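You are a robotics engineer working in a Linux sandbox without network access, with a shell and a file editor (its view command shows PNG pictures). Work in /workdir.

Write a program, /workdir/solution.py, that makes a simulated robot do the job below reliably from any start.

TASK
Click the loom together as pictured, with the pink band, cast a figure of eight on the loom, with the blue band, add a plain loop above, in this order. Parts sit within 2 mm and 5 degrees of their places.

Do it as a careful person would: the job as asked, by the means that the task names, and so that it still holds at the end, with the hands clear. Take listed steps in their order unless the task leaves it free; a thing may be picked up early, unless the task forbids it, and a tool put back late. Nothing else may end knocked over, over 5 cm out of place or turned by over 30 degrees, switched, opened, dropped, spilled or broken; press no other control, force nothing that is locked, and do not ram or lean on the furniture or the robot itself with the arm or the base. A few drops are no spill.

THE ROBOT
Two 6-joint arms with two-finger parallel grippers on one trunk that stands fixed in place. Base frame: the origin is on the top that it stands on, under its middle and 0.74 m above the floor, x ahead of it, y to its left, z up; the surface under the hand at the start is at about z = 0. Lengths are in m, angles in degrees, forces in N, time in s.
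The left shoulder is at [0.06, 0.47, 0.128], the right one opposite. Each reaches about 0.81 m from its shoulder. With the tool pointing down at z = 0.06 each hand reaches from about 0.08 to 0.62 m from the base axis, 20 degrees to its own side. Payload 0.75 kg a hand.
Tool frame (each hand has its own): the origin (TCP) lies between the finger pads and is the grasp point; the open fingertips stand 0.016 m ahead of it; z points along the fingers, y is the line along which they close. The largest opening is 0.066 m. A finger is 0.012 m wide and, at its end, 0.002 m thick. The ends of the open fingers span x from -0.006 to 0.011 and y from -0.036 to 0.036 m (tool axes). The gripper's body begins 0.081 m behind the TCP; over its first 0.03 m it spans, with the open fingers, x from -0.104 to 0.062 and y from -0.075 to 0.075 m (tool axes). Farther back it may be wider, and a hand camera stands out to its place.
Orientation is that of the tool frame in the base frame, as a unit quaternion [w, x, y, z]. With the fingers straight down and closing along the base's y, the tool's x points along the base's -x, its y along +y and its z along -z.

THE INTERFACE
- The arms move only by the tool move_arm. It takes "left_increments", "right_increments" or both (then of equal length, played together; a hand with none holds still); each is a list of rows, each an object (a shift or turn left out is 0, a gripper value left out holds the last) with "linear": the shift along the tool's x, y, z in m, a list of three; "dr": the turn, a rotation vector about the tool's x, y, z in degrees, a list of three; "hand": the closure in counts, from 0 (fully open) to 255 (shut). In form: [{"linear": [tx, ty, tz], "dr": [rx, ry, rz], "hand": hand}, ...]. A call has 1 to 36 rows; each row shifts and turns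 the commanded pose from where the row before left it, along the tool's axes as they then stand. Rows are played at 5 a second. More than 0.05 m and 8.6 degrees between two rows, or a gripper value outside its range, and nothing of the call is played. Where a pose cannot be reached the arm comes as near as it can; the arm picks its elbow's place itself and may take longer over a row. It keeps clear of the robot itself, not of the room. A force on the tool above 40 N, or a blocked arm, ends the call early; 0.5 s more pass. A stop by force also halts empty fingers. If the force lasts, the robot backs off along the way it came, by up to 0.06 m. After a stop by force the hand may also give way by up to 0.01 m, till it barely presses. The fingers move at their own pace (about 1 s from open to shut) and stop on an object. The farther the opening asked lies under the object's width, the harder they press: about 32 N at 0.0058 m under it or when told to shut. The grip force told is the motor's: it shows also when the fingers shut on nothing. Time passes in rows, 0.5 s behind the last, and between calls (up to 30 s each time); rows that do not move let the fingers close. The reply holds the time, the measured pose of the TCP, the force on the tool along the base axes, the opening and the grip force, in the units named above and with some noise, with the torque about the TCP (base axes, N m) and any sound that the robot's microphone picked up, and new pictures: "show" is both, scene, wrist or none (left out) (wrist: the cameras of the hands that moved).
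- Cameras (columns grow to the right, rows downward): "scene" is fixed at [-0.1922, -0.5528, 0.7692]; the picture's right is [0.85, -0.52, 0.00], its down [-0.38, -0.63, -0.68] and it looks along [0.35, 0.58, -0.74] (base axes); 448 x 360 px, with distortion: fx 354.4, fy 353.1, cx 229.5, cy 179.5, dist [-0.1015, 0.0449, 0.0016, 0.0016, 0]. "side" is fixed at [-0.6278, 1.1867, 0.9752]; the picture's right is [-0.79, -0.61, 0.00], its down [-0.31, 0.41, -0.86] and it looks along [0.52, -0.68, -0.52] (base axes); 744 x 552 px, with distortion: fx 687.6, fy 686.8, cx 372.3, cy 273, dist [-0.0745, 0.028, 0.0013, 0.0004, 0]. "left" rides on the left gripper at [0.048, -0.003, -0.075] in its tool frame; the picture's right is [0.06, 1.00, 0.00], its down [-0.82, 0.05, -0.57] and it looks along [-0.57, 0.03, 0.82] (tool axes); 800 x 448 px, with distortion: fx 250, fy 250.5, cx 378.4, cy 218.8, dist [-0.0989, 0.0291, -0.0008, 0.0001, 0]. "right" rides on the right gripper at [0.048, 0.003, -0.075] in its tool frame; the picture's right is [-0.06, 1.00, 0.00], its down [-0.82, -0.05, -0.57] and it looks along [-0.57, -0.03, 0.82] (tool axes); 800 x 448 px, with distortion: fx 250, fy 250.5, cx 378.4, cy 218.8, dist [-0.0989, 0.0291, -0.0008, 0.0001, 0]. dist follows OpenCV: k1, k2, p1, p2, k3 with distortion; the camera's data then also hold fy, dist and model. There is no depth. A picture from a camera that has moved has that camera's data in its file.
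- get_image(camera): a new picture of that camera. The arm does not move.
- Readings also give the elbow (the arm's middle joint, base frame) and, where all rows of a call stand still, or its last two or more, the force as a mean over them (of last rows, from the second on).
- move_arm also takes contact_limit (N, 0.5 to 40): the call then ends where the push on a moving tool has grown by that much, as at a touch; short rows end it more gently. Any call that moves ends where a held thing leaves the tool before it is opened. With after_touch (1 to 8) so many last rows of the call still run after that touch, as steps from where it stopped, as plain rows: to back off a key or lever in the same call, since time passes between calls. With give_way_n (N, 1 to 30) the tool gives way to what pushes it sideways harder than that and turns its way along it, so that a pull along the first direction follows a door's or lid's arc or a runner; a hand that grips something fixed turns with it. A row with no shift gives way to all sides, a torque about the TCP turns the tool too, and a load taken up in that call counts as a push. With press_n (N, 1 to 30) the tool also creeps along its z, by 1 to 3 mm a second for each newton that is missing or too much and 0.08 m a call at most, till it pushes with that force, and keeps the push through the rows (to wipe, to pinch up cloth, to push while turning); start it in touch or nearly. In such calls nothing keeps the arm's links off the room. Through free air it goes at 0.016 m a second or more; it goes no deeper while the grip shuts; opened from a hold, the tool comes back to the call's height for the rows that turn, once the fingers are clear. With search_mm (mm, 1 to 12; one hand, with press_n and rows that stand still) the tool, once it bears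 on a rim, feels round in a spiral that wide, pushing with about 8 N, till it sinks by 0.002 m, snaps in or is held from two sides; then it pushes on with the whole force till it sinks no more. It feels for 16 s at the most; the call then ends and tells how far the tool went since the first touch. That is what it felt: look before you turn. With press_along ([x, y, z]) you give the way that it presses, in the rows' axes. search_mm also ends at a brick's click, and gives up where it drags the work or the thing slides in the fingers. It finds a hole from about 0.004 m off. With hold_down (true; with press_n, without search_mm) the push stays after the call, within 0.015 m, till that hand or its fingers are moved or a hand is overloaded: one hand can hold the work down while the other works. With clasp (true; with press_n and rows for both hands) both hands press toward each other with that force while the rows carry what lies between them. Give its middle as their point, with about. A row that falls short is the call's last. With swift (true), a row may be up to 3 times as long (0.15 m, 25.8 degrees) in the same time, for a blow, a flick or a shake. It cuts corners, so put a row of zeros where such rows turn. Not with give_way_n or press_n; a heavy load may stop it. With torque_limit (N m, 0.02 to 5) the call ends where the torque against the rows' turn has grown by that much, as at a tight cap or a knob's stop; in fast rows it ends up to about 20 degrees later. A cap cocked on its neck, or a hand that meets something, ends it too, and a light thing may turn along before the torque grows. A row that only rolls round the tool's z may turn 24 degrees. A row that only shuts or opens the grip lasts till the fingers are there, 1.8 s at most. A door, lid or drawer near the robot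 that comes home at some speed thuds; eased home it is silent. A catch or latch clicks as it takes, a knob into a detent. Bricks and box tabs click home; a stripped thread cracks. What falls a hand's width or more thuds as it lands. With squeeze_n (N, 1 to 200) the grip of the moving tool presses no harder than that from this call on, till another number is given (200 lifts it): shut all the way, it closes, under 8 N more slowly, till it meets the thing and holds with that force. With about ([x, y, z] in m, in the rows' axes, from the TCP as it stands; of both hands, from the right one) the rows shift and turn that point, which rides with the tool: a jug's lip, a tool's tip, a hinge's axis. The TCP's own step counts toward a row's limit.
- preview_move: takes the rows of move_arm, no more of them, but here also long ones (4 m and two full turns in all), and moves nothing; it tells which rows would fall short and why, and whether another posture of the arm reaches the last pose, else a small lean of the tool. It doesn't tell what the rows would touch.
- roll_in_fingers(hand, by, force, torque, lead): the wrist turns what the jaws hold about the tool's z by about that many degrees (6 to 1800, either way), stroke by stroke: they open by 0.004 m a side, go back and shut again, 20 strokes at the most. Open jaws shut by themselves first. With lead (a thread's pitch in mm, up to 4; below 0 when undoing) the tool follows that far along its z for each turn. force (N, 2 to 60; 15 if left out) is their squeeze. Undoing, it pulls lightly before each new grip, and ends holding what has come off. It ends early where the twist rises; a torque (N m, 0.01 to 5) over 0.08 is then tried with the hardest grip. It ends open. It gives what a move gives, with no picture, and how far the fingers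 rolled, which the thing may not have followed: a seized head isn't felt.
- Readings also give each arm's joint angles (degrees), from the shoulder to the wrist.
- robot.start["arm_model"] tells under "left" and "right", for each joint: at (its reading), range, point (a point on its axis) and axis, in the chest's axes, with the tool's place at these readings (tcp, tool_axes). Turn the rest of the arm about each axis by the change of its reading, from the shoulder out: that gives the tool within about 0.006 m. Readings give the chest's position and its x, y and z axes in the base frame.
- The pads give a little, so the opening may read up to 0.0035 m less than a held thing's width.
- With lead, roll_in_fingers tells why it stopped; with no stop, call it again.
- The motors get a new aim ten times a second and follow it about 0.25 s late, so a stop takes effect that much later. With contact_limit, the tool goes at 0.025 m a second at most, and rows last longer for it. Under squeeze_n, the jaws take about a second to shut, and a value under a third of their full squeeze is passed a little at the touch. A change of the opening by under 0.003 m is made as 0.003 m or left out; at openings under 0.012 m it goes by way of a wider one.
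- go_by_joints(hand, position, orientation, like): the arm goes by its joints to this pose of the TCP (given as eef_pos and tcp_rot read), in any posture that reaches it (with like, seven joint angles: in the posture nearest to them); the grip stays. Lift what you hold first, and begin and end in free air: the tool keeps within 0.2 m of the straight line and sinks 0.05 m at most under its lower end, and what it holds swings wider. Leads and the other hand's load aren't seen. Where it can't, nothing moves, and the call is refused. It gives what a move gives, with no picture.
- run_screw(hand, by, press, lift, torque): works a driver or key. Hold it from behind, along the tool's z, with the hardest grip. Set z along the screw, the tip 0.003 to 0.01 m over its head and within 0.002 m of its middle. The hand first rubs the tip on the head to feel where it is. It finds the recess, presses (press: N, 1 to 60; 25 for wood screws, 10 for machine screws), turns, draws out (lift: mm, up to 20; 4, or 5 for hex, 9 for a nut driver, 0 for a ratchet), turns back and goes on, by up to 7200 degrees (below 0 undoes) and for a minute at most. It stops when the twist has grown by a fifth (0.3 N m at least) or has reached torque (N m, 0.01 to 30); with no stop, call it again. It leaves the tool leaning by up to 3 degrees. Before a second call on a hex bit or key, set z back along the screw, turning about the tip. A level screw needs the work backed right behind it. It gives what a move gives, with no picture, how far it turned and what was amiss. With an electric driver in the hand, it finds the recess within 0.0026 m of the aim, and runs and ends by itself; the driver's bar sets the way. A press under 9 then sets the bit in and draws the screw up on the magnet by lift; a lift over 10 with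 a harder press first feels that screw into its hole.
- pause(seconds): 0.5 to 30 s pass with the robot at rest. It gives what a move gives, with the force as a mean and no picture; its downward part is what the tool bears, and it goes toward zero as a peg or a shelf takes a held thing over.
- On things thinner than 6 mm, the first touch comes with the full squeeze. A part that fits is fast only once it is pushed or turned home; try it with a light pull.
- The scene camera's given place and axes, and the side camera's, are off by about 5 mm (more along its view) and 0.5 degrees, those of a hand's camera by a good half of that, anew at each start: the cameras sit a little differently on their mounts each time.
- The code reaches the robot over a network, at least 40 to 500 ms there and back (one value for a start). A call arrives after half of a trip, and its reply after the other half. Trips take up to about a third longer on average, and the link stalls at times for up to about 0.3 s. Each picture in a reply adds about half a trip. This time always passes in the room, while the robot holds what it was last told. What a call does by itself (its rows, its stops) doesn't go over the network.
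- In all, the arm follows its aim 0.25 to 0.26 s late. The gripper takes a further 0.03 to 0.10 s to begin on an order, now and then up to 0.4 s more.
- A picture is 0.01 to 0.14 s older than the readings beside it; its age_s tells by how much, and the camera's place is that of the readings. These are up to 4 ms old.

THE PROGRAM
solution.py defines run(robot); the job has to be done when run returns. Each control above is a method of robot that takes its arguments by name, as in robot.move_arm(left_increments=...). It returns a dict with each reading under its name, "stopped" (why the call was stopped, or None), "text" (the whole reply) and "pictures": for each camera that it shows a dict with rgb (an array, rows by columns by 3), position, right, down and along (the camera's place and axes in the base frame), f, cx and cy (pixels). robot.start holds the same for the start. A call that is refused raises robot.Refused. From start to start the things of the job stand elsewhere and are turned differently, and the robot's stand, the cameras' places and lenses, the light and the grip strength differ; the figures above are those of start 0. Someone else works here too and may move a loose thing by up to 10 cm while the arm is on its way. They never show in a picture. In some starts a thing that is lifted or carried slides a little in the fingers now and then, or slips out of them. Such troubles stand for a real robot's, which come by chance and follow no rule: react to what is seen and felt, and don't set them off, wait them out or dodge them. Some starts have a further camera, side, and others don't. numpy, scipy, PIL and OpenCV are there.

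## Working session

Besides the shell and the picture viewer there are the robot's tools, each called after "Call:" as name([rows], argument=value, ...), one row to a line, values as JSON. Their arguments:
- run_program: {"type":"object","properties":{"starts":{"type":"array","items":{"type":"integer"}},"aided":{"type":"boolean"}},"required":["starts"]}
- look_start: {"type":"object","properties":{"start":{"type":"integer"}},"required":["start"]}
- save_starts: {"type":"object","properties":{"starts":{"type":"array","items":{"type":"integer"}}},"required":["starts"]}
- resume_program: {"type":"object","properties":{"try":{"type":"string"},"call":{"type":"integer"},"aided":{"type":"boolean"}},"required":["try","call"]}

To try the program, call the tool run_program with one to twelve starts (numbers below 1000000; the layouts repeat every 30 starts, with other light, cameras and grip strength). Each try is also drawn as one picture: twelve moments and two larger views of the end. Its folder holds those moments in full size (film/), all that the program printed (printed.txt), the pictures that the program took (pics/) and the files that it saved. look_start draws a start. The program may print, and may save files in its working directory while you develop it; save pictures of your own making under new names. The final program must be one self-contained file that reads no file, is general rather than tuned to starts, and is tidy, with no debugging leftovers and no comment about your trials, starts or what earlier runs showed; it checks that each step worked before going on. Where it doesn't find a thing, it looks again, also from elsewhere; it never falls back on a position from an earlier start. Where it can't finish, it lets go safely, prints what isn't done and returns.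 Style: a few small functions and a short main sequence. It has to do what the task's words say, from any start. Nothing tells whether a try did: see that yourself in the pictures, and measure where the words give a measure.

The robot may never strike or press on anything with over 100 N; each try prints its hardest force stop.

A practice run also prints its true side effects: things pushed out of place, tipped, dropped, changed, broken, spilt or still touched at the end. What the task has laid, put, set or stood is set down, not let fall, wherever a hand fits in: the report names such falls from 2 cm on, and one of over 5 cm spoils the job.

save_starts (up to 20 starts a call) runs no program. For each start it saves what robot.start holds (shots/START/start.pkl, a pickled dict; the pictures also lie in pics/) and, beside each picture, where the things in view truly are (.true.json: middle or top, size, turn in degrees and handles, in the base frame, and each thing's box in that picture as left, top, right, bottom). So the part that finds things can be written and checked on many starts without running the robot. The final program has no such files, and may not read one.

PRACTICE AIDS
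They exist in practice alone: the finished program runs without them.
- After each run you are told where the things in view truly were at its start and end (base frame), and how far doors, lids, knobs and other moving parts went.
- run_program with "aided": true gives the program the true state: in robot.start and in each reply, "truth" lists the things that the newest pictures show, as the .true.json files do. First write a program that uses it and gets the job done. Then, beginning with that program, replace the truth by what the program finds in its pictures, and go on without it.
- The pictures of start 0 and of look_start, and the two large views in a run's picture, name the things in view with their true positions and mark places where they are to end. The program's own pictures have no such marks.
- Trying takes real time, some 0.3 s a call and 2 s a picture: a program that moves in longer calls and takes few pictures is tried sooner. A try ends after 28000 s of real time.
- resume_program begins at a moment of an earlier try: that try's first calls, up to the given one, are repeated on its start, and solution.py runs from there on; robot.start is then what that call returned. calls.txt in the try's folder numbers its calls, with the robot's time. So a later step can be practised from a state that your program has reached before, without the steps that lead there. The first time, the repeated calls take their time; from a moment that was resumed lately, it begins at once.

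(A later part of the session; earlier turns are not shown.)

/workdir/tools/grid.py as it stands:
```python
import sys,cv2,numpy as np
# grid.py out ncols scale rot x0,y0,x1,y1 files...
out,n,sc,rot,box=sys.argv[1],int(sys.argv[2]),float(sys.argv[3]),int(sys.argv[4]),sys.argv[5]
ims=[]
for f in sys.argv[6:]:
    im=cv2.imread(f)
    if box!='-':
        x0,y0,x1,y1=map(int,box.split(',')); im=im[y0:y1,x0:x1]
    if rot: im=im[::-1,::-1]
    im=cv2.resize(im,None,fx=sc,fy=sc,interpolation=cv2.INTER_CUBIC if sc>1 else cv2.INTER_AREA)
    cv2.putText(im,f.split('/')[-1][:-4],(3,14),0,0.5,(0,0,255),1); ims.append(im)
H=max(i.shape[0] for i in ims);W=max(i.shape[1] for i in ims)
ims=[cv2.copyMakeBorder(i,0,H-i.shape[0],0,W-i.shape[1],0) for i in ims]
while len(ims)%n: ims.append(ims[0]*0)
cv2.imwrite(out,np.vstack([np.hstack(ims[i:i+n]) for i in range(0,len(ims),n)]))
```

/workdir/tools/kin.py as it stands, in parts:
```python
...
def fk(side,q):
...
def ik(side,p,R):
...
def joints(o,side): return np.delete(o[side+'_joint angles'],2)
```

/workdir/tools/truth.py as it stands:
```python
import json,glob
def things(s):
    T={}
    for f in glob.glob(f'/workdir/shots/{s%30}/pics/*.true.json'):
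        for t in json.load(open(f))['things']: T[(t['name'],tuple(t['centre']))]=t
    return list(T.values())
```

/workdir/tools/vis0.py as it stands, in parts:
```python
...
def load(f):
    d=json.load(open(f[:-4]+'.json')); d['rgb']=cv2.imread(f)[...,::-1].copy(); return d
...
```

```bash
cd /workdir; sed -i "s/^print({tuple(p\[0\].*/print({tuple(p[0][0][k] for k in('f','fy','cx','cy'))+tuple(p[0][0]['dist'].tolist()) for _,p,_ in sets})/" tools/t5.py; time python3 tools/t5.py
```

```text
left [0.4  0.53 0.19 0.07 0.06 0.06] [ 47.71  -2.78 -74.56] [-28.08 -26.43  83.64]
right [0.31 0.21 0.18 0.07 0.05 0.05] [ 47.52   2.89 -74.99] [-26.85 -28.53  90.22]
{(250.0, 250.5, 378.4, 218.8, -0.0989, 0.0291, -0.0008, 0.0001, 0.0)}
30 0.45355451217954956 [  8.84   2.    16.    14.55  11.32 -10.     4.    -0.64  16.54  -4.     0.02  14.28  -1.68   0.11  16.   -15.75   3.82 -24.  ]
20 0.26357858784081734 [  9.16   1.03  16.    14.4   12.16 -10.     4.    -0.74  17.04  -4.     0.32  14.89  -1.37  -0.08  16.   -15.71   3.86 -24.  ]
12 0.19215820888868312 [  9.14   1.03  16.    14.38  12.21 -10.     4.    -0.45  17.51  -4.     0.16  15.16  -1.45  -0.05  16.   -15.86   3.94 -24.  ]
8 0.1642504005643753 [  9.14   1.02  16.    14.4   12.12 -10.     4.    -0.24  17.81  -4.     0.05  15.18  -1.44  -0.05  16.   -15.91   3.97 -24.  ]
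5 0.14774822487599956 [  9.13   1.09  16.    14.41  12.08 -10.     4.    -0.17  17.9   -4.     0.02  15.28  -1.45  -0.04  16.   -15.95   3.99 -24.  ]
3 0.13301236550172382 [  9.1    1.24  16.    14.41  12.13 -10.     4.    -0.15  17.75  -4.     0.03  15.57  -1.47  -0.03  16.   -15.98   4.01 -24.  ]
2 0.1264802134172847 [  9.04   1.44  16.    14.38  12.22 -10.     4.    -0.15  17.52  -4.     0.02  15.88  -1.45  -0.03  16.   -16.     4.02 -24.  ]
2 0.12435164123628498 [  9.01   1.5   16.    14.34  12.34 -10.     4.    -0.15  17.46  -4.     0.01  15.94  -1.44  -0.03  16.   -16.     4.02 -24.  ]
[0.34 0.28 0.34 0.26 0.11 0.5  0.12 0.52 0.36 0.07 0.35 0.05 0.11 0.36 0.33 0.11 0.07 0.03 0.12 0.36 0.33 0.12 0.07 0.03]
[[-1.45  1.    3.15  0.03  0.39 -0.03]
 [ 0.4  -2.94 -2.19  0.19 -0.29  0.14]] [1.67 1.67 3.09 0.14 0.23 0.17] [-0.18  0.05  0.01 -0.01  0.09  0.01]
0.0659 [-0.21, 0.03, 0.02, 0.28, -0.0, 0.11]
0.0659 [-0.22, -0.1, -0.07, 0.09, -0.09, 0.07]
0.05 [-0.34, -0.08, 0.04, -0.07, -0.09, -0.11]
0.0351 [-0.44, -0.06, -0.2, -0.26, -0.1, -0.15]
0.0189 [-0.52, 0.08, 0.33, 0.16]
0.0101 [-0.62, 0.06, 0.0, -0.29, 0.04, 0.01]
0.0 [0.55, 1.04]
0.0659 [0.06, 0.03, 0.25, 0.26, 0.01, -0.15]
0.0659 [0.03, 0.06, 0.07, 0.36, 0.01, 0.05]
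0.05 [0.02, -0.05, 0.05, -0.08, -0.03, -0.07]
0.0351 [0.04, -0.13, -0.17, -0.16, -0.07, -0.11]
0.0189 [-0.08, -0.48, 0.2, 0.14, 0.28, 0.21]
0.0101 [0.04, -0.43, -0.05, -0.24, 0.01, -0.05]
0.0 [1.38, 0.91]
real	0m6.995s
user	0m7.038s
sys	0m0.152s
```

```bash
cd /workdir; cat > tools/t1.py <<'E'
import pickle,sys; sys.path.insert(0,'tools')
from kin import *
np.set_printoptions(precision=3,suppress=True,linewidth=200)
def jac(s,q):
    p,R=fk(s,q);J=[]
    for e in np.eye(6):
        p2,R2=fk(s,q+e*0.01);J.append(np.r_[p2-p,Rot.from_matrix(R2@R.T).as_rotvec()]/np.radians(0.01))
    return np.array(J).T
for run,sides in(('005',['right']),('006',['left','right'])):
  log=pickle.load(open(f'runs/{run}_start0/log.pkl','rb'))
  for s in sides:
    A=[];B=[]
    for e in log:
        if e['side']==s and e['tag']!='gbj':
            o=e['o'];q=joints(o,s);qc=ik(s,e['cp'],e['cR']);d=(qc-q+180)%360-180
            A.append(d);B.append(jac(s,q).T@np.r_[o[s+'_wrist_force'],o[s+'_wrist_torque']])
    A=np.array(A);B=np.array(B)
    for j in range(6):
        c=np.polyfit(A[:,j],B[:,j],1);print(run,s,j,'Nm/deg',c,'Nm/rad %.1f'%(c[0]*57.3),'res %.3f'%np.std(B[:,j]-np.polyval(c,A[:,j])),'range',np.percentile(A[:,j],[5,95]),np.percentile(B[:,j],[5,95]))
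E
python3 tools/t1.py
```

```text
005 right 0 Nm/deg [-1.016 -0.032] Nm/rad -58.2 res 0.244 range [-0.261  0.161] [-0.432  0.426]
005 right 1 Nm/deg [0.154 0.208] Nm/rad 8.8 res 0.556 range [-2.316 -0.145] [-0.793  0.86 ]
005 right 2 Nm/deg [-2.38  -1.251] Nm/rad -136.4 res 0.532 range [-1.233  0.114] [-1.78   1.727]
005 right 3 Nm/deg [ 0.028 -0.021] Nm/rad 1.6 res 0.121 range [0.  0.1] [-0.196  0.178]
005 right 4 Nm/deg [ 1.915 -0.415] Nm/rad 109.7 res 0.556 range [-0.093  0.529] [-1.06   1.001]
005 right 5 Nm/deg [-0.031 -0.003] Nm/rad -1.8 res 0.022 range [-0.375  0.203] [-0.03   0.031]
006 left 0 Nm/deg [-1.064  0.139] Nm/rad -61.0 res 0.241 range [-0.194  0.219] [-0.35  0.61]
006 left 1 Nm/deg [-0.041  0.01 ] Nm/rad -2.3 res 0.405 range [-1.944  0.8  ] [-0.489  0.789]
006 left 2 Nm/deg [-2.896  0.049] Nm/rad -166.0 res 0.788 range [-0.326  0.425] [-1.552  1.397]
006 left 3 Nm/deg [-0.084  0.013] Nm/rad -4.8 res 0.087 range [0.   0.42] [-0.153  0.164]
006 left 4 Nm/deg [0.911 0.035] Nm/rad 52.2 res 0.669 range [-0.329  0.214] [-1.126  0.767]
006 left 5 Nm/deg [-0.005  0.003] Nm/rad -0.3 res 0.014 range [-0.33   0.469] [-0.02   0.027]
006 right 0 Nm/deg [-2.747 -0.13 ] Nm/rad -157.4 res 0.539 range [-0.967  0.159] [-0.223  2.125]
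006 right 1 Nm/deg [-0.245 -0.016] Nm/rad -14.0 res 0.284 range [-0.049  0.996] [-0.608  0.23 ]
006 right 2 Nm/deg [-2.04  -0.026] Nm/rad -116.9 res 0.888 range [-0.612  0.288] [-0.838  2.079]
006 right 3 Nm/deg [-0.236 -0.018] Nm/rad -13.6 res 0.269 range [-0.3    1.432] [-0.495  0.131]
006 right 4 Nm/deg [-1.246  0.356] Nm/rad -71.4 res 0.431 range [-0.162  0.379] [-0.576  0.934]
006 right 5 Nm/deg [-0.22  -0.067] Nm/rad -12.6 res 0.183 range [-1.683  2.07 ] [-0.533  0.019]
```

```bash
cd /workdir; mkdir -p src
cat > src/10_geometry.py <<'E'
"""Click a band loom together and cast two bands on it.

The arms first calibrate themselves on the loom board.  After that every part is
found with a hand camera, measured again in the fingers, and checked once it is set.
Poses are 4x4 matrices in the base frame; lengths are metres and angles degrees.
"""
import cv2
import numpy as np
from numpy.linalg import inv, norm
from scipy import ndimage
from scipy.optimize import least_squares
from scipy.spatial.transform import Rotation

MM = 0.001
UNITS = np.array([MM] * 3 + [np.pi / 180] * 3)


class Trouble(Exception):
    """A step did not work."""


# ---------------------------------------------------------------- geometry

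def shift(x=0.0, y=0.0, z=0.0):
    pose = np.eye(4)
    pose[:3, 3] = x, y, z
    return pose


def turn(axis, degrees):
    i, j = {'x': (1, 2), 'y': (2, 0), 'z': (0, 1)}[axis]
    pose = np.eye(4)
    pose[i, i] = pose[j, j] = np.cos(np.radians(degrees))
    pose[j, i] = np.sin(np.radians(degrees))
    pose[i, j] = -pose[j, i]
    return pose


def nudge(step):
    """The pose of a step of three shifts (mm) and a rotation vector (degrees)."""
    step = np.asarray(step, float) * UNITS
    pose = shift(*step[:3])
    pose[:3, :3] = cv2.Rodrigues(step[3:])[0]
    return pose


def step_between(a, b):
    """The step, in the axes of a, that leads from a to b."""
    pose = inv(a) @ b
    return np.r_[pose[:3, 3], Rotation.from_matrix(pose[:3, :3]).as_rotvec()] / UNITS


def carry(pose, points):
    return np.asarray(points, float) @ pose[:3, :3].T + pose[:3, 3]


def flat(x, y, yaw, z=0.0):
    return shift(x, y, z) @ turn('z', yaw)


def yaw_of(pose):
    return np.degrees(np.arctan2(pose[1, 0], pose[0, 0]))


def wrap(degrees):
    return (degrees + 180) % 360 - 180


DOWN = turn('y', 180)

E
cat > src/20_view.py <<'E'

# ---------------------------------------------------------------- pictures

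# Silhouette edges of one finger near its tip: two ends and the outward side (tool axes, mm).
FINGER_EDGES = np.array([[[9.0, 1.5, 16.0], [14.34, 12.34, -10.0], [1, 1, 0]],
                         [[-1.44, -0.03, 16.0], [-16.0, 4.02, -24.0], [0, -1, 0]]]) * MM


class View:
    """A hand camera's picture and where it was taken from."""

    def __init__(self, arm, picture):
        self.arm, self.joints, self.width = arm, arm.joints.copy(), arm.width
        self.rgb = picture['rgb'].astype(np.float32)
        self.matrix = np.array([[picture['f'], 0, picture['cx']],
                                [0, picture.get('fy', picture['f']), picture['cy']], [0, 0, 1]])
        self.dist = np.array(picture.get('dist', np.zeros(5)), float)
        self.pose = arm.pose @ arm.mount

    def project(self, points, pose=None):
        local = carry(inv(self.pose if pose is None else pose), points)
        depth = np.maximum(local[..., 2], 1e-3)
        x, y = np.clip(local[..., 0] / depth, -3, 3), np.clip(local[..., 1] / depth, -3, 3)
        k1, k2, p1, p2, k3 = self.dist
        r = x * x + y * y
        gain = 1 + r * (k1 + r * (k2 + r * k3))
        bent = np.stack([x * gain + 2 * p1 * x * y + p2 * (r + 2 * x * x),
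                         y * gain + p1 * (r + 2 * y * y) + 2 * p2 * x * y], -1)
        return bent * self.matrix[[0, 1], [0, 1]] + self.matrix[:2, 2]

    def on_plane(self, pixels, height):
        """Where the rays through these pixels meet a level plane."""
        rays = cv2.undistortPointsIter(np.array(pixels, float).reshape(-1, 1, 2), self.matrix, self.dist,
                                       None, None, (cv2.TERM_CRITERIA_COUNT, 30, 0)).reshape(-1, 2)
        rays = np.c_[rays, np.ones(len(rays))] @ self.pose[:3, :3].T
        return self.pose[:3, 3] + rays * (height - self.pose[2, 3]) / np.minimum(rays[:, 2:], -1e-3)

    def tints(self, rgb=None):
        """How much bluer and how much more magenta than the table each pixel is."""
        red, green, blue = np.moveaxis(np.log((self.rgb if rgb is None else rgb) + 4), -1, 0)
        return blue - red - self.arm.table_tint[0], (red + blue) / 2 - green - self.arm.table_tint[1]

    def unhidden(self):
        """The pixels that the hand's own fingers do not cover."""
        rows, columns = self.rgb.shape[:2]
        hidden = np.zeros((rows, columns), np.uint8)
        (tip, outer, _), (heel, inner, _) = FINGER_EDGES
        for side in (-1, 1):
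            points = (np.array([inner, heel, tip * [0.8, 0, 1.05], outer]) + [0, self.width / 2, 0]) * [1, side, 1]
            a, b, c, d = self.project(points, self.arm.mount)
            border = columns * (side > 0)
            outline = [a + (a - b) * 3, a, b, c, d, [border, d[1] - 15], [border, 2 * rows]]
            cv2.fillPoly(hidden, [np.int32(outline)], 1)
        return 1 - cv2.dilate(hidden, np.ones((7, 7), np.uint8))


def sample(image, pixels):
    pixels = np.float32(pixels)
    return cv2.remap(image, pixels[..., 0], pixels[..., 1], cv2.INTER_LINEAR)


def find_edges(view, pose, points, tangents, outward, reach, judge):
    """Search across projected model edges for the step that judge(colours) describes.

    judge gives a level that is high inside, and which samples may be inside and outside.
    """
    pixels = view.project(points, pose)
    along = view.project(points + 1e-4 * tangents, pose) - pixels
    normals = along[:, ::-1] * [1, -1] / (norm(along, axis=1, keepdims=True) + 1e-12)
    normals *= np.sign(((view.project(points + 1e-4 * outward, pose) - pixels) * normals).sum(1))[:, None]
    steps = np.arange(-reach - 3, reach + 3.1, 0.5)
    level, inside, outside = judge(sample(view.rgb, pixels[:, None] + steps[:, None] * normals[:, None]))
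    drop = (level[:, 4:-8] - level[:, 8:-4]) * (inside[:, :-12] & outside[:, 12:])
    best, rows = drop.argmax(1), np.arange(len(points))
    ramp = level[rows[:, None], best[:, None] + np.arange(13)]
    share = np.clip((ramp - ramp[:, -1:]) / (ramp[:, :1] - ramp[:, -1:] + 1e-9), 0, 1)
    found = pixels + normals * (steps[best] + 0.5 * (share.sum(1) - 0.5))[:, None]
    good = (drop[rows, best] > 0.08) & (found > 6).all(1) & (found < np.array(view.rgb.shape[1::-1]) - 6).all(1)
    return points[good], found[good], normals[good]


def fit_camera(view, start, doubt, reaches, outline, judge):
    """The camera pose that lays outline(pose) on the picture's edges, its information and the edges' count."""
    pose, information, count = start, np.zeros((6, 6)), 0
    prior = np.diag(1 / np.asarray(doubt, float) ** 2)
    for reach in reaches:
        points, found, normals = find_edges(view, pose, *outline(pose), reach, judge)
        if len(points) < 10:
            return start, np.zeros((6, 6)), 0
        for _ in range(3):
            miss = [((view.project(points, pose @ nudge(step)) - found) * normals).sum(1)
                    for step in np.r_[np.zeros((1, 6)), np.eye(6) * 0.01]]
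            slope = (np.array(miss[1:]) - miss[0]) / 0.01
            weight = 1 / ((reach / 4) ** 2 + miss[0] ** 2)
            information = slope * weight @ slope.T
            pull = slope * weight @ miss[0] + prior @ step_between(start, pose)
            pose = pose @ nudge(-np.linalg.solve(information + prior, pull))
        count = int((abs(miss[0]) < 1).sum())
    return pose, information, count


def fit_fingers(view, start):
    """The camera's pose in the tool frame, from the outline of the fingers."""
    points, tangents, outward = [], [], []
    for a, b, out in FINGER_EDGES:
        for mirror in ([1, 1, 1], [1, -1, 1]):
            for t in np.linspace(0.08, 1, 20):
                points.append((a + t * (b - a) + [0, view.width / 2, 0]) * mirror)
                tangents.append((b - a) / norm(b - a) * mirror)
                outward.append(out / MM * mirror)

    def judge(colours):
        light = colours.mean(-1)
        return -light / 200, light < 85, light > 95

    model = np.array(points), np.array(tangents), np.array(outward)
    return fit_camera(view, start, [3, 3, 5, 0.5, 0.5, 0.5], (30, 15, 8, 4, 2, 2), lambda _: model, judge)


BOARD_HALF = np.array([0.042, 0.1408])
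BOARD_TOP = 0.0118


def fit_board(view, start, doubt, reaches):
    """The camera's pose in the board's frame, from the board's outline."""
    def outline(pose):
        points, tangents, outward = [], [], []
        for axis, (across, along) in enumerate((np.eye(3)[:2], np.eye(3)[1::-1])):
            spots = np.arange(4 * MM - BOARD_HALF[1 - axis], BOARD_HALF[1 - axis] - 3 * MM, 2 * MM)
            spots = spots[abs(spots) > 15 * MM * axis]
            for side in (-1, 1):
                foot_seen = side * pose[axis, 3] > BOARD_HALF[axis]
                edge = side * across * (BOARD_HALF[axis] - 0.7 * MM * foot_seen) + [0, 0, BOARD_TOP * (not foot_seen)]
                points += list(edge + spots[:, None] * along)
                tangents += [along] * len(spots)
                outward += [side * across] * len(spots)
        return np.array(points), np.array(tangents), np.array(outward)

    def judge(colours):
        blue, magenta = view.tints(colours)
        light = colours.mean(-1)
        plain = abs(magenta) < 0.2
        return blue, (blue > 0.28) & plain & (light > 30), (blue < 0.14) & plain & (light > 50)

    return fit_camera(view, start, doubt, reaches, outline, judge)

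E
cat > src/30_arm.py <<'E'

# ---------------------------------------------------------------- arms

SHOULDER = np.array([0.06, 0.47, 0.128])
UPPER_ARM = np.array([0.05955, 0.0, 0.3])
FOREARM, HAND = 0.3, 0.2
JOINT_LOW = np.array([-170, -100, 16, -170, 8, -171])
JOINT_HIGH = np.array([170, 66, 174, 170, 121, 171])
FULL_OPEN = 0.066
TIP = np.array([2.5, 0.0, 16.5]) * MM

# Outermost points of the hand behind the fingers (tool axes, mm).
HAND_HULL = np.array([[x, y, z] for x in (-25, 25) for y in (-75, 0, 75) for z in (-81, -111)]
                     + [[x, y, z] for x, z in ((-104, -100), (-80, -88), (-100, -135)) for y in (-23, 23)]
                     + [[x, y, z] for x, z in ((62, -75), (48, -66)) for y in (-10, 10)]
                     + [[x, y, z] for x in (-35, 35) for y in (-35, 35) for z in (-150, -225)]) * MM


class Arm:
    """One arm: its calibrated kinematics, and motion that makes up for its joints' friction."""

    def __init__(self, robot, side):
        self.robot, self.side, self.sign = robot, side, 1 if side == 'left' else -1
        self.shoulder = SHOULDER * [1, self.sign, 1]
        self.offsets = np.zeros(6)
        self.tweak = np.eye(4)
        self.table_tint = np.zeros(2)
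        self.slack = np.array([0.18, 1.05, 0.55, 0.3, 0.25, 0.3])
        self.read(robot.start)
        self.aim = self.joints.copy()
        picture = robot.start['pictures'][side]
        camera = shift(*picture['position'])
        camera[:3, :3] = Rotation.from_matrix(np.c_[picture['right'], picture['down'], picture['along']]).as_matrix()
        self.mount = inv(self.forward(self.joints)) @ camera

    def forward(self, q):
        s = self.sign
        return (shift(*self.shoulder) @ turn('z', -s * q[0]) @ turn('y', q[1]) @ shift(*UPPER_ARM)
                @ turn('y', q[2] - 90) @ shift(FOREARM) @ turn('x', -s * q[3]) @ turn('y', q[4])
                @ shift(HAND) @ turn('x', -s * q[5]) @ turn('y', 90))

    def backward(self, pose):
        """Joint angles for a tool pose, elbow up; they are NaN out of reach."""
        x, y, z = pose[:3, 3] - HAND * pose[:3, 2] - self.shoulder
        out, upper = np.hypot(x, y), norm(UPPER_ARM)
        cosine = (upper ** 2 + out ** 2 + z ** 2 - FOREARM ** 2) / (2 * upper * np.hypot(out, z))
        if abs(cosine) > 1:
            return np.full(6, np.nan)
        rise = np.arctan2(z, out) + np.arccos(cosine)
        swing, lean, dip = np.degrees([np.arctan2(y, x), np.arctan2(UPPER_ARM[2], UPPER_ARM[0]) - rise,
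                                       np.arctan2(upper * np.sin(rise) - z, out - upper * np.cos(rise))])
        wrist = (turn('z', swing) @ turn('y', dip)).T @ pose @ turn('y', -90)
        roll, bend, spin = np.degrees([np.arctan2(wrist[1, 0], -wrist[2, 0]), np.arccos(np.clip(wrist[0, 0], -1, 1)),
                                       np.arctan2(wrist[0, 1], wrist[0, 2])])
        return np.array([-self.sign * swing, lean, 90 + dip - lean, -self.sign * roll, bend, -self.sign * spin])

    def read(self, reply):
        self.reply = reply
        pose = shift(*reply[self.side + '_eef_pos'])
        pose[:3, :3] = Rotation.from_quat(np.roll(reply[self.side + '_tcp_rot'], -1)).as_matrix()
        self.joints = self.backward(pose)
        self.width = reply[self.side + '_width']

    @property
    def pose(self):
        """Where the tool truly is."""
        return self.tweak @ self.forward(self.joints + self.offsets)

    def solve(self, pose):
        """The joint readings at which the tool truly has this pose."""
        joints = self.backward(inv(self.tweak) @ pose) - self.offsets
        joints[5] = wrap(joints[5])
        return joints

    def reaches(self, pose, margin=0.0):
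        joints = self.solve(pose)
        return bool(((joints > JOINT_LOW + margin) & (joints < JOINT_HIGH - margin)).all())

    def line_to(self, goal, stride=0.03, swing=7.0):
        """Joint angles along a straight way to the goal that starts and ends gently."""
        start, last = self.pose, self.solve(goal)
        axis = np.cross(start[:3, 2], goal[:3, 2])
        lean = axis / (norm(axis) + 1e-12) * np.degrees(np.arctan2(norm(axis), start[:3, 2] @ goal[:3, 2]))
        lean = np.r_[0, 0, 0, lean @ start[:3, :3]]
        spin = yaw_of(inv(start @ nudge(lean)) @ goal)

        def way(shares):
            joints = np.array([self.solve(shift(*t * (goal - start)[:3, 3]) @ start @ nudge(t * lean)
                                          @ turn('z', t * spin)) for t in shares])
            joints[:, 5] = np.unwrap(np.r_[self.joints[5], joints[:, 5]], period=360)[1:]
            return joints

        if np.isnan(way(np.linspace(0, 1, 9))).any():
            raise Trouble('a place is out of reach')
        spin += self.sign * (way(np.linspace(0, 1, 9))[-1, 5] - last[5])
        count = int(np.ceil(max(norm((goal - start)[:3, 3]) / stride, np.hypot(norm(lean), spin) / swing)))
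        speeds = np.minimum(1, np.minimum(np.arange(count + 2) + 1, count + 2 - np.arange(count + 2)) / 2)
        joints = way(np.cumsum(speeds) / speeds.sum() if count > 1 else [1.0])
        if not ((joints > JOINT_LOW - 3) & (joints < JOINT_HIGH + 3)).all():
            raise Trouble('a way is out of reach')
        return joints

    def play(self, rows, **options):
        """Send rows to the arm, in as many calls as they need."""
        for first in range(0, len(rows), 36):
            extra = options if first + 36 >= len(rows) else {}
            self.read(self.robot.move_arm(**{self.side + '_increments': rows[first:first + 36]}, **extra))
            if self.reply['stopped']:
                break
        return self.reply

    def rows_to(self, aim):
        """Rows that take the motors' aim to these joint angles."""
        start, goal = self.forward(self.aim), self.forward(aim)
        step = step_between(start, goal)
        count = int(np.ceil(max(norm(step[:3]) / 48, norm(step[3:]) / 8.4, 1)))
        self.aim = aim
        return [{'linear': ((nudge(step * k / count)[:3, :3].T @ step[:3]) * MM / count).tolist(),
                 'dr': (step[3:] / count).tolist()} for k in range(count)]

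    def follow(self, way, opening=None, rest=0, **options):
        """Go through joint angles, each joint's aim leading by the slack that its friction leaves."""
        rows, reached, sense = [], self.joints.copy(), np.zeros(6)
        for joints in way:
            moving = abs(joints - reached) > 0.03
            sense = np.where(moving, np.sign(joints - reached), sense)
            rows += self.rows_to(np.where(moving, joints + sense * self.slack, self.aim))
            reached = np.where(moving, joints, reached)
        if opening is not None:
            rows[0]['hand'] = counts_for(opening)
        before = self.joints
        self.play(rows + [{}] * rest, **options)
        TRACE.append((self.side, before, self.aim, self.joints, sense, self.reply['stopped'], len(rows)))  #DBG
        lead = np.clip(self.aim - self.joints, -self.slack, self.slack)
        self.aim = self.joints + np.where((sense != 0) & (abs(self.joints - before) > 0.15), sense * self.slack, lead)

    def move(self, goal, stride=0.03, **options):
        self.follow(self.line_to(goal, stride), **options)

    def settle(self, goal, within=0.4):
        """Move to the goal and correct until the tool is within so many mm of it."""
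        self.move(goal)
        for _ in range(5):
            miss = step_between(self.pose, goal)
            if norm(miss[:3]) < within and norm(miss[3:]) < within:
                break
            self.follow([self.solve(goal)])

    def look(self):
        """A picture from this hand's camera."""
        reply = self.robot.get_image(camera=self.side)
        if self.side + '_eef_pos' in reply:
            self.read(reply)
        view = View(self, reply['pictures'][self.side])
        note_view(view)  #DBG
        return view


def counts_for(opening):
    return int(np.clip(round(255 * (1 - opening / FULL_OPEN)), 0, 255))

E
cat > src/40_scene.py <<'E'

# ---------------------------------------------------------------- the table

MAP_STEP = 0.004
MAP_X, MAP_Y = np.arange(-0.12, 0.6, MAP_STEP), np.arange(-0.7, 0.7, MAP_STEP)
MAP = np.stack(np.meshgrid(MAP_X, MAP_Y, [0.0], indexing='ij'), -1)[:, :, 0]
SURVEY = [(0.32, 0.37), (0.32, 0.14), (0.2, 0.17), (0.06, 0.2)]


def mapped(views, test, height=0.0):
    """The cells of the table map that some view shows, and for which test(blue, magenta, light) holds there."""
    cells = np.zeros(MAP.shape[:2], bool)
    for view in views:
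        blurred = cv2.blur(view.rgb, (3, 3))
        passed = test(*view.tints(blurred), blurred.mean(-1)) * view.unhidden()
        cells |= sample(np.float32(passed), view.project(MAP + [0, 0, height])) > 0.5
    return cells


def is_table(blue, magenta, light):
    return (abs(blue) < 0.075) & (abs(magenta) < 0.05) & (light > 60)


class Scene:
    """What is known of the table: the board's pose, bare places and how high things stand."""

    def __init__(self, robot):
        self.robot = robot
        self.arms = [Arm(robot, 'left'), Arm(robot, 'right')]
        self.board = None
        self.heights = np.zeros(MAP.shape[:2])
        self.bare = np.zeros(MAP.shape[:2], bool)

    def park(self, arm):
        arm.tweak = np.eye(4)
        if arm.pose[2, 3] < 0.15:
            arm.move(shift(z=0.15 - arm.pose[2, 3]) @ arm.pose)
        arm.move(flat(0.27, 0.47 * arm.sign, 0, 0.24) @ DOWN)

    def survey(self, arm):
        """Pictures of this arm's half of the table."""
        views = []
        for x, y in SURVEY:
            arm.move(flat(x, y * arm.sign, 0, 0.21) @ DOWN, opening=FULL_OPEN)
            views.append(arm.look())
        return views

    def map_heights(self, views):
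        """Whatever large hides the table is taken to rise like a leaning card."""
        self.bare = mapped(views, is_table)
        hidden = ~self.bare & (abs(carry(inv(self.board), MAP)[..., :2]) > BOARD_HALF + 0.03).any(-1)
        hidden = ndimage.binary_opening(hidden, np.ones((15, 15)), border_value=1)
        self.heights = np.minimum(0.012 + 2 * MAP_STEP * ndimage.distance_transform_edt(hidden), 0.27)
        self.heights[(abs(carry(inv(self.board), MAP)[..., :2]) < BOARD_HALF).all(-1)] = 0.04
        for centre, radius, height in [((0, 0), 0.06, 0.1), ((-0.02, 0), 0.045, 1.0)] + [
                (arm.shoulder[:2], 0.09, 0.17) for arm in self.arms]:
            self.heights[norm(MAP[..., :2] - centre, axis=-1) < radius] = height

    def clearance(self, pose):
        """By how much the hand's body clears everything on the table."""
        points = carry(pose, HAND_HULL)
        cells = [(points[:, 0] - MAP_X[0]) / MAP_STEP, (points[:, 1] - MAP_Y[0]) / MAP_STEP]
        return (points[:, 2] - ndimage.map_coordinates(self.heights, cells, order=1, mode='nearest')).min()

    def find_board(self, views):
        """A first guess of the board's pose: the blue-grey patch of its size."""
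        blue = mapped(views, lambda blue, magenta, light: (blue > 0.3) & (abs(magenta) < 0.15) & (light > 55), BOARD_TOP)
        labels, count = ndimage.label(ndimage.binary_opening(ndimage.binary_closing(blue, iterations=2), iterations=3))
        guesses = []
        for label in range(1, count + 1):
            centre, size, angle = cv2.minAreaRect(np.float32(MAP[labels == label][:, :2] / MM))
            miss = norm(np.sort(size) * MM - 2 * BOARD_HALF)
            guesses.append((miss, *np.array(centre) * MM, wrap(2 * (angle + 90 * (size[0] > size[1]))) / 2))
        if not guesses or min(guesses)[0] > 0.12:
            return None
        return flat(*min(guesses)[1:])

    def board_views(self, arm, count=8):
        """Pictures of the board from postures that differ as much as they can."""
        poses = [self.board @ flat(0, aside * arm.sign, yaw, height) @ turn('y', tilt) @ DOWN @ shift(-back)
                 for aside in (0.03, 0.1, 0.17, 0.24) for yaw in range(0, 360, 45)
                 for tilt, height, back in ((0, 0.07, 0.02), (0, 0.13, 0.03), (30, 0.09, 0.03), (-20, 0.09, 0.0))]
        poses = [pose for pose in poses if arm.reaches(pose, 6) and self.clearance(pose) > 0.04]
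        rim = carry(self.board, [[x * BOARD_HALF[0], y * BOARD_HALF[1], 0] for x in (-1, 1) for y in (-1, -0.5, 0, 0.5, 1)])
        view = arm.look()
        free = np.float32(view.unhidden())
        poses = [pose for pose in poses if sample(free, view.project(rim, pose @ arm.mount)[None]).sum() > 6.5]
        joints = np.array([arm.solve(pose) for pose in poses]).reshape(-1, 6)
        if len(poses) < 4:
            raise Trouble('the board cannot be seen from enough sides')
        chosen = [int(abs(joints[:, 5]).argmin())]
        while len(chosen) < min(count, len(poses)):
            apart = norm((joints[:, None] - joints[chosen]) * [2, 1, 1, 1, 1, 0.4], axis=-1)
            chosen.append(int(apart.min(1).argmax()))
        views = []
        for index in sorted(chosen, key=lambda i: joints[i, 5]):
            arm.move(poses[index])
            views.append(arm.look())
        return views

    def calibrate(self, views):
        """Fit joint offsets, camera mounts and the board's pose to pictures of the board and of the fingers."""
        mounts, board = [arm.mount for arm in self.arms], self.board
        doubt = np.r_[np.tile([2.5] * 6 + [2, 2, 3.5, 0.25, 0.25, 0.25], 2), 30, 30, 10]

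        def adopt(x):
            for arm, mount, part in zip(self.arms, mounts, (x[:12], x[12:24])):
                arm.offsets, arm.mount = part[:6], mount @ nudge(part[6:])
            self.board = board @ nudge([x[24], x[25], 0, 0, 0, x[26]])

        def camera(view):
            return inv(self.board) @ view.arm.forward(view.joints + view.arm.offsets) @ view.arm.mount

        def weigh(information, noise):
            return np.linalg.cholesky(inv(inv(information + 1e-6 * np.eye(6)) + np.diag(np.square(noise)))).T

        def misses(x):
            adopt(x)
            return np.concatenate([x / doubt] + [weight @ step_between(seen, view.arm.mount if own else camera(view))
                                                 for view, own, seen, weight in sights])

        fingers = []
        for view in views:
            seen, information, count = fit_fingers(view, view.arm.mount)
            if count > 50:
                fingers.append((view, True, seen, weigh(information, [0.6] * 3 + [0.1] * 3)))
        x = np.zeros(27)
        for spread, reaches in ((15, (60, 35, 20, 10, 5, 3)), (5, (20, 10, 5, 3)), (2, (8, 4, 3))):
            sights = list(fingers)
            for view in views:
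                seen, information, count = fit_board(view, camera(view), [spread] * 3 + [spread / 3] * 3, reaches)
                if count > 60:
                    sights.append((view, False, seen, weigh(information, [0.4] * 3 + [0.12] * 3)))
            fit = least_squares(misses, x, loss='soft_l1', max_nfev=12, diff_step=None, x_scale=doubt)
            x = fit.x
            adopt(x)
            print('calib', len(fingers), len(sights) - len(fingers), len(views), np.round(fit.cost, 1), np.round(x, 2))  #DBG
        for view in views:
            view.pose = self.board @ camera(view)
        note_calibration(self, sights, views)  #DBG

    def prepare(self):
        """Look the table over and calibrate both arms; gives the pictures."""
        views = []
        for arm in self.arms:
            self.park(arm)
        for arm in self.arms:
            own = self.survey(arm)
            arm.table_tint = np.median(np.concatenate(
                [np.reshape([tint[:150:4, 200:600:4] for tint in view.tints()], (2, -1)) for view in own], 1), 1)
            views += own
            self.park(arm)
        self.board = self.find_board(views)
        if self.board is None:
            raise Trouble('the loom board was not found')
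        self.map_heights(views)
        for arm in self.arms:
            views += self.board_views(arm)
            self.park(arm)
        self.calibrate(views)
        self.map_heights(views)
        return views

E
mkdir -p dev; cat > dev/hooks.py <<'E'

# ================= dev hooks
import pickle, time, copy, traceback, base64
np.set_printoptions(precision=2, suppress=True, linewidth=200)
TRACE = []; VIEWS = []; CALLS = []; EXTRA = {}
class Spy:
    def __init__(s, r): s.r = r; s.start = r.start; s.Refused = r.Refused; s.n = 0; s.pics = {}; s.t = 0
    def __getattr__(s, k):
        f = getattr(s.r, k)
        def g(**kw):
            o = f(**kw); s.n += 1; s.t = o.get('t', s.t)
            for c in o.get('pictures', {}): s.pics[c] = s.pics.get(c, 0) + 1
            CALLS.append((k, kw, {a: b for a, b in o.items() if a not in ('pictures',)}))
            if o.get('stopped') or 'sound' in o.get('text', '') or 'heard' in o.get('text', ''):
                print('   [call %d t=%s]' % (s.n, s.t), o.get('stopped'), [l for l in o['text'].split('\n') if 'sound' in l or 'heard' in l])
            return o
        return g
def note_view(v):
    v.name = '%s%d' % (v.arm.side[0], SPY.pics[v.arm.side]); v.call = SPY.n
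    VIEWS.append(v)
    if len(VIEWS) > 60: VIEWS[-60].rgb = VIEWS[-60].rgb if getattr(VIEWS[-60], 'keep', 0) or len(VIEWS) < 100 else None
def note_calibration(scene, sights, views):
    EXTRA['sights'] = [(v.name, own, seen, w) for v, own, seen, w in sights]
def arm_state(a): return {k: v for k, v in a.__dict__.items() if k not in ('robot', 'reply')}
def scene_state(sc): return dict(arms=[arm_state(a) for a in sc.arms], rest={k: v for k, v in sc.__dict__.items() if k not in ('robot', 'arms')})
def checkpoint(sc, name):
    print('checkpoint', name, 'call', SPY.n + BASE_CALL, 't', SPY.t)
    pickle.dump(scene_state(sc), open('ck_%d.pkl' % (SPY.n + BASE_CALL), 'wb'))
def restore(robot):
    import zlib
    st = pickle.loads(zlib.decompress(base64.b64decode(STATE)))
    sc = Scene.__new__(Scene); sc.robot = robot; sc.__dict__.update(st['rest']); sc.arms = []
    for d in st['arms']:
        a = Arm.__new__(Arm); a.__dict__.update(d); a.robot = robot; a.reply = robot.start; sc.arms.append(a)
    return sc
_run = run
def run(robot):
    global SPY
    SPY = Spy(robot); t0 = time.process_time()
    try: _run(SPY)
    except BaseException: traceback.print_exc(file=__import__('sys').stdout); print('CRASH')
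    vs = [dict({k: x for k, x in v.__dict__.items() if k not in ('rgb', 'arm') and not k.startswith('_')}, arm=arm_state(v.arm)) for v in VIEWS]
    pickle.dump(dict(trace=TRACE, views=vs, calls=CALLS, extra=EXTRA), open('log.pkl', 'wb'))
    print('cpu %.0f' % (time.process_time() - t0))
E
cat > tools/build.py <<'E'
import sys,glob,re,base64,zlib
# build.py final | build.py dev [mainfile] [checkpoint.pkl]
mode=sys.argv[1]
parts=sorted(glob.glob('/workdir/src/*.py'))
main=sys.argv[2] if len(sys.argv)>2 and sys.argv[2]!='-' else None
s=''.join(open(p).read() for p in parts)
if mode=='final':
    s=''.join(l for l in s.splitlines(True) if '#DBG' not in l)
    s=re.sub(r'\n{4,}','\n\n\n',s).rstrip()+'\n'
else:
    if main: s+='\n'+open(main).read()
    s+=open('/workdir/dev/hooks.py').read()
    if len(sys.argv)>3:
        s+="\nSTATE=%r\nBASE_CALL=%d\n"%(base64.b64encode(zlib.compress(open(sys.argv[3],'rb').read())).decode(),int(re.findall(r'ck_(\d+)',sys.argv[3])[0]))
    else: s+="\nSTATE=None\nBASE_CALL=0\n"
compile(s,'solution.py','exec')
open('/workdir/solution.py' if mode!='lib' else '/workdir/tools/lib.py','w').write(s)
E
cat > dev/m1.py <<'E'
def run(robot):
    sc = Scene(robot)
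    EXTRA['scene'] = None
    try:
        views = sc.prepare()
    finally:
        checkpoint(sc, 'prepared')
    print(sc.board[:3, 3] * 1e3, yaw_of(sc.board))
E
python3 tools/build.py dev dev/m1.py
```

```text
(no output)
```

Call:
run_program(starts=[0,17])

```text
start 0: the program ran to its end; ended at 104 s after 58 calls; force stops 0; side effects: none; picture: runs/007_start0/film.png
truly, at the start (base frame, m): cross piece middle [0.259, -0.112, 0.005], turned -147.0 degrees; cross piece middle [0.063, -0.325, 0.005], turned 63.0 degrees; cross piece middle [0.353, -0.039, 0.005], turned -43.0 degrees; cross piece middle [0.254, -0.192, 0.005], turned 102.0 degrees; peg bar middle [0.09, 0.2, 0.004], turned 172.0 degrees; peg bar middle [0.325, 0.124, 0.004], turned -117.0 degrees; peg bar middle [0.196, 0.273, 0.004], turned -77.0 degrees; peg bar middle [0.254, 0.211, 0.004], turned 84.0 degrees; loom board middle [0.185, -0.03, 0.009], turned -90.0 degrees; cast-on chart middle [0.449, -0.25, 0.089], turned -90.0 degrees; leaflet middle [0.505, 0.191, 0.133], turned -93.0 degrees
truly, at the end (base frame, m): cross piece middle [0.259, -0.112, 0.005], turned -147.0 degrees; cross piece middle [0.063, -0.325, 0.005], turned 63.0 degrees; cross piece middle [0.353, -0.039, 0.005], turned -43.0 degrees; cross piece middle [0.254, -0.192, 0.005], turned 102.0 degrees; peg bar middle [0.09, 0.2, 0.004], turned 172.0 degrees; peg bar middle [0.325, 0.124, 0.004], turned -117.0 degrees; peg bar middle [0.196, 0.273, 0.004], turned -77.0 degrees; peg bar middle [0.254, 0.211, 0.004], turned 84.0 degrees; pink band middle [0.295, -0.004, 0.015]; loom board middle [0.185, -0.03, 0.009], turned -90.0 degrees; blue band middle [0.295, -0.056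, 0.015]; cast-on chart middle [0.449, -0.25, 0.089], turned -90.0 degrees; notebook middle [0.485, -0.59, 0.007], turned -82.0 degrees; leaflet middle [0.505, 0.191, 0.133], turned -93.0 degrees
calib 23 21 24 211.2 [ 0.91 -0.04  0.15 -3.7   0.21 -0.52 -1.26  0.59  2.97 -0.12  0.25 -0.21 -1.51  0.11 -0.46  3.06  1.32 -1.2   0.55 -3.   -2.36 -0.04 -0.24  0.17 -2.09  1.03 -0.12]
calib 23 21 24 104.9 [ 1.01 -0.05  0.2  -3.8   0.16 -0.37 -1.38  0.56  2.96 -0.14  0.27 -0.21 -1.46  0.11 -0.47  3.07  1.32 -1.17  0.54 -3.01 -2.36 -0.04 -0.24  0.18 -2.47  1.2  -0.11]
calib 23 21 24 95.1 [ 1.03 -0.05  0.2  -3.8   0.15 -0.37 -1.39  0.56  2.97 -0.14  0.27 -0.21 -1.45  0.09 -0.43  3.07  1.31 -1.17  0.53 -2.99 -2.35 -0.04 -0.23  0.18 -2.62  1.14 -0.12]
checkpoint prepared call 58 t 104.4
[185.38 -26.86   0.  ] -0.11755995200940225
cpu 4

start 17: the program ran to its end; ended at 106 s after 58 calls; force stops 0; side effects: none; picture: runs/007_start17/film.png
truly, at the start (base frame, m): cross piece middle [0.071, 0.085, 0.005], turned 94.0 degrees; cross piece middle [0.219, -0.256, 0.005], turned -50.0 degrees; cross piece middle [0.031, -0.282, 0.005], turned -73.0 degrees; cross piece middle [0.196, -0.378, 0.005], turned -141.0 degrees; peg bar middle [0.132, 0.283, 0.004], turned 33.0 degrees; peg bar middle [-0.116, 0.087, 0.004], turned 135.0 degrees; peg bar middle [0.302, 0.151, 0.004], turned 79.0 degrees; peg bar middle [0.274, 0.042, 0.004], turned 169.0 degrees; pink band middle [0.245, -0.054, 0.015]; loom board middle [0.135, -0.08, 0.009], turned -90.0 degrees; blue band middle [0.245, -0.106, 0.015]; leaflet middle [0.453, 0.086, 0.133], turned -92.0 degrees; cast-on chart middle [0.399, -0.3, 0.089], turned -90.0 degrees
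truly, at the end (base frame, m): cross piece middle [0.071, 0.085, 0.005], turned 94.0 degrees; cross piece middle [0.219, -0.256, 0.005], turned -50.0 degrees; cross piece middle [0.031, -0.282, 0.005], turned -73.0 degrees; cross piece middle [0.196, -0.378, 0.005], turned -141.0 degrees; peg bar middle [0.132, 0.283, 0.004], turned 33.0 degrees; peg bar middle [-0.116, 0.087, 0.004], turned 135.0 degrees; peg bar middle [0.302, 0.151, 0.004], turned 79.0 degrees; peg bar middle [0.274, 0.042, 0.004], turned 169.0 degrees; pink band middle [0.245, -0.054, 0.015]; loom board middle [0.135, -0.08, 0.009], turned -90.0 degrees; blue band middle [0.245, -0.106, 0.015]; cast-on chart middle [0.399, -0.3, 0.089], turned -90.0 degrees; notebook middle [0.435, -0.64, 0.007], turned -82.0 degrees; leaflet middle [0.453, 0.086, 0.133], turned -92.0 degrees
calib 21 20 24 116.8 [-0.59 -0.77  0.66  1.34 -0.07  0.42  0.9  -0.94 -0.2  -0.09 -0.07 -0.18 -0.43 -0.51  0.06  0.74 -0.25 -1.82 -0.12  2.93 -1.95 -0.18 -0.21  0.05  0.47  0.6   0.03]
calib 21 20 24 114.6 [-0.59 -0.77  0.66  1.34 -0.07  0.43  0.91 -0.95 -0.2  -0.09 -0.07 -0.18 -0.43 -0.49  0.05  0.74 -0.23 -1.83 -0.11  2.92 -1.95 -0.19 -0.22  0.05  0.48  0.61  0.03]
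calib 21 20 24 102.9 [-0.57 -0.79  0.7   1.31 -0.1   0.44  0.9  -0.94 -0.2  -0.09 -0.06 -0.18 -0.43 -0.49  0.04  0.73 -0.22 -1.84 -0.12  2.94 -1.95 -0.18 -0.22  0.05  0.5   0.69  0.03]
checkpoint prepared call 58 t 106.0
[136.5  -79.31   0.  ] 0.03414615352492649
cpu 4
```

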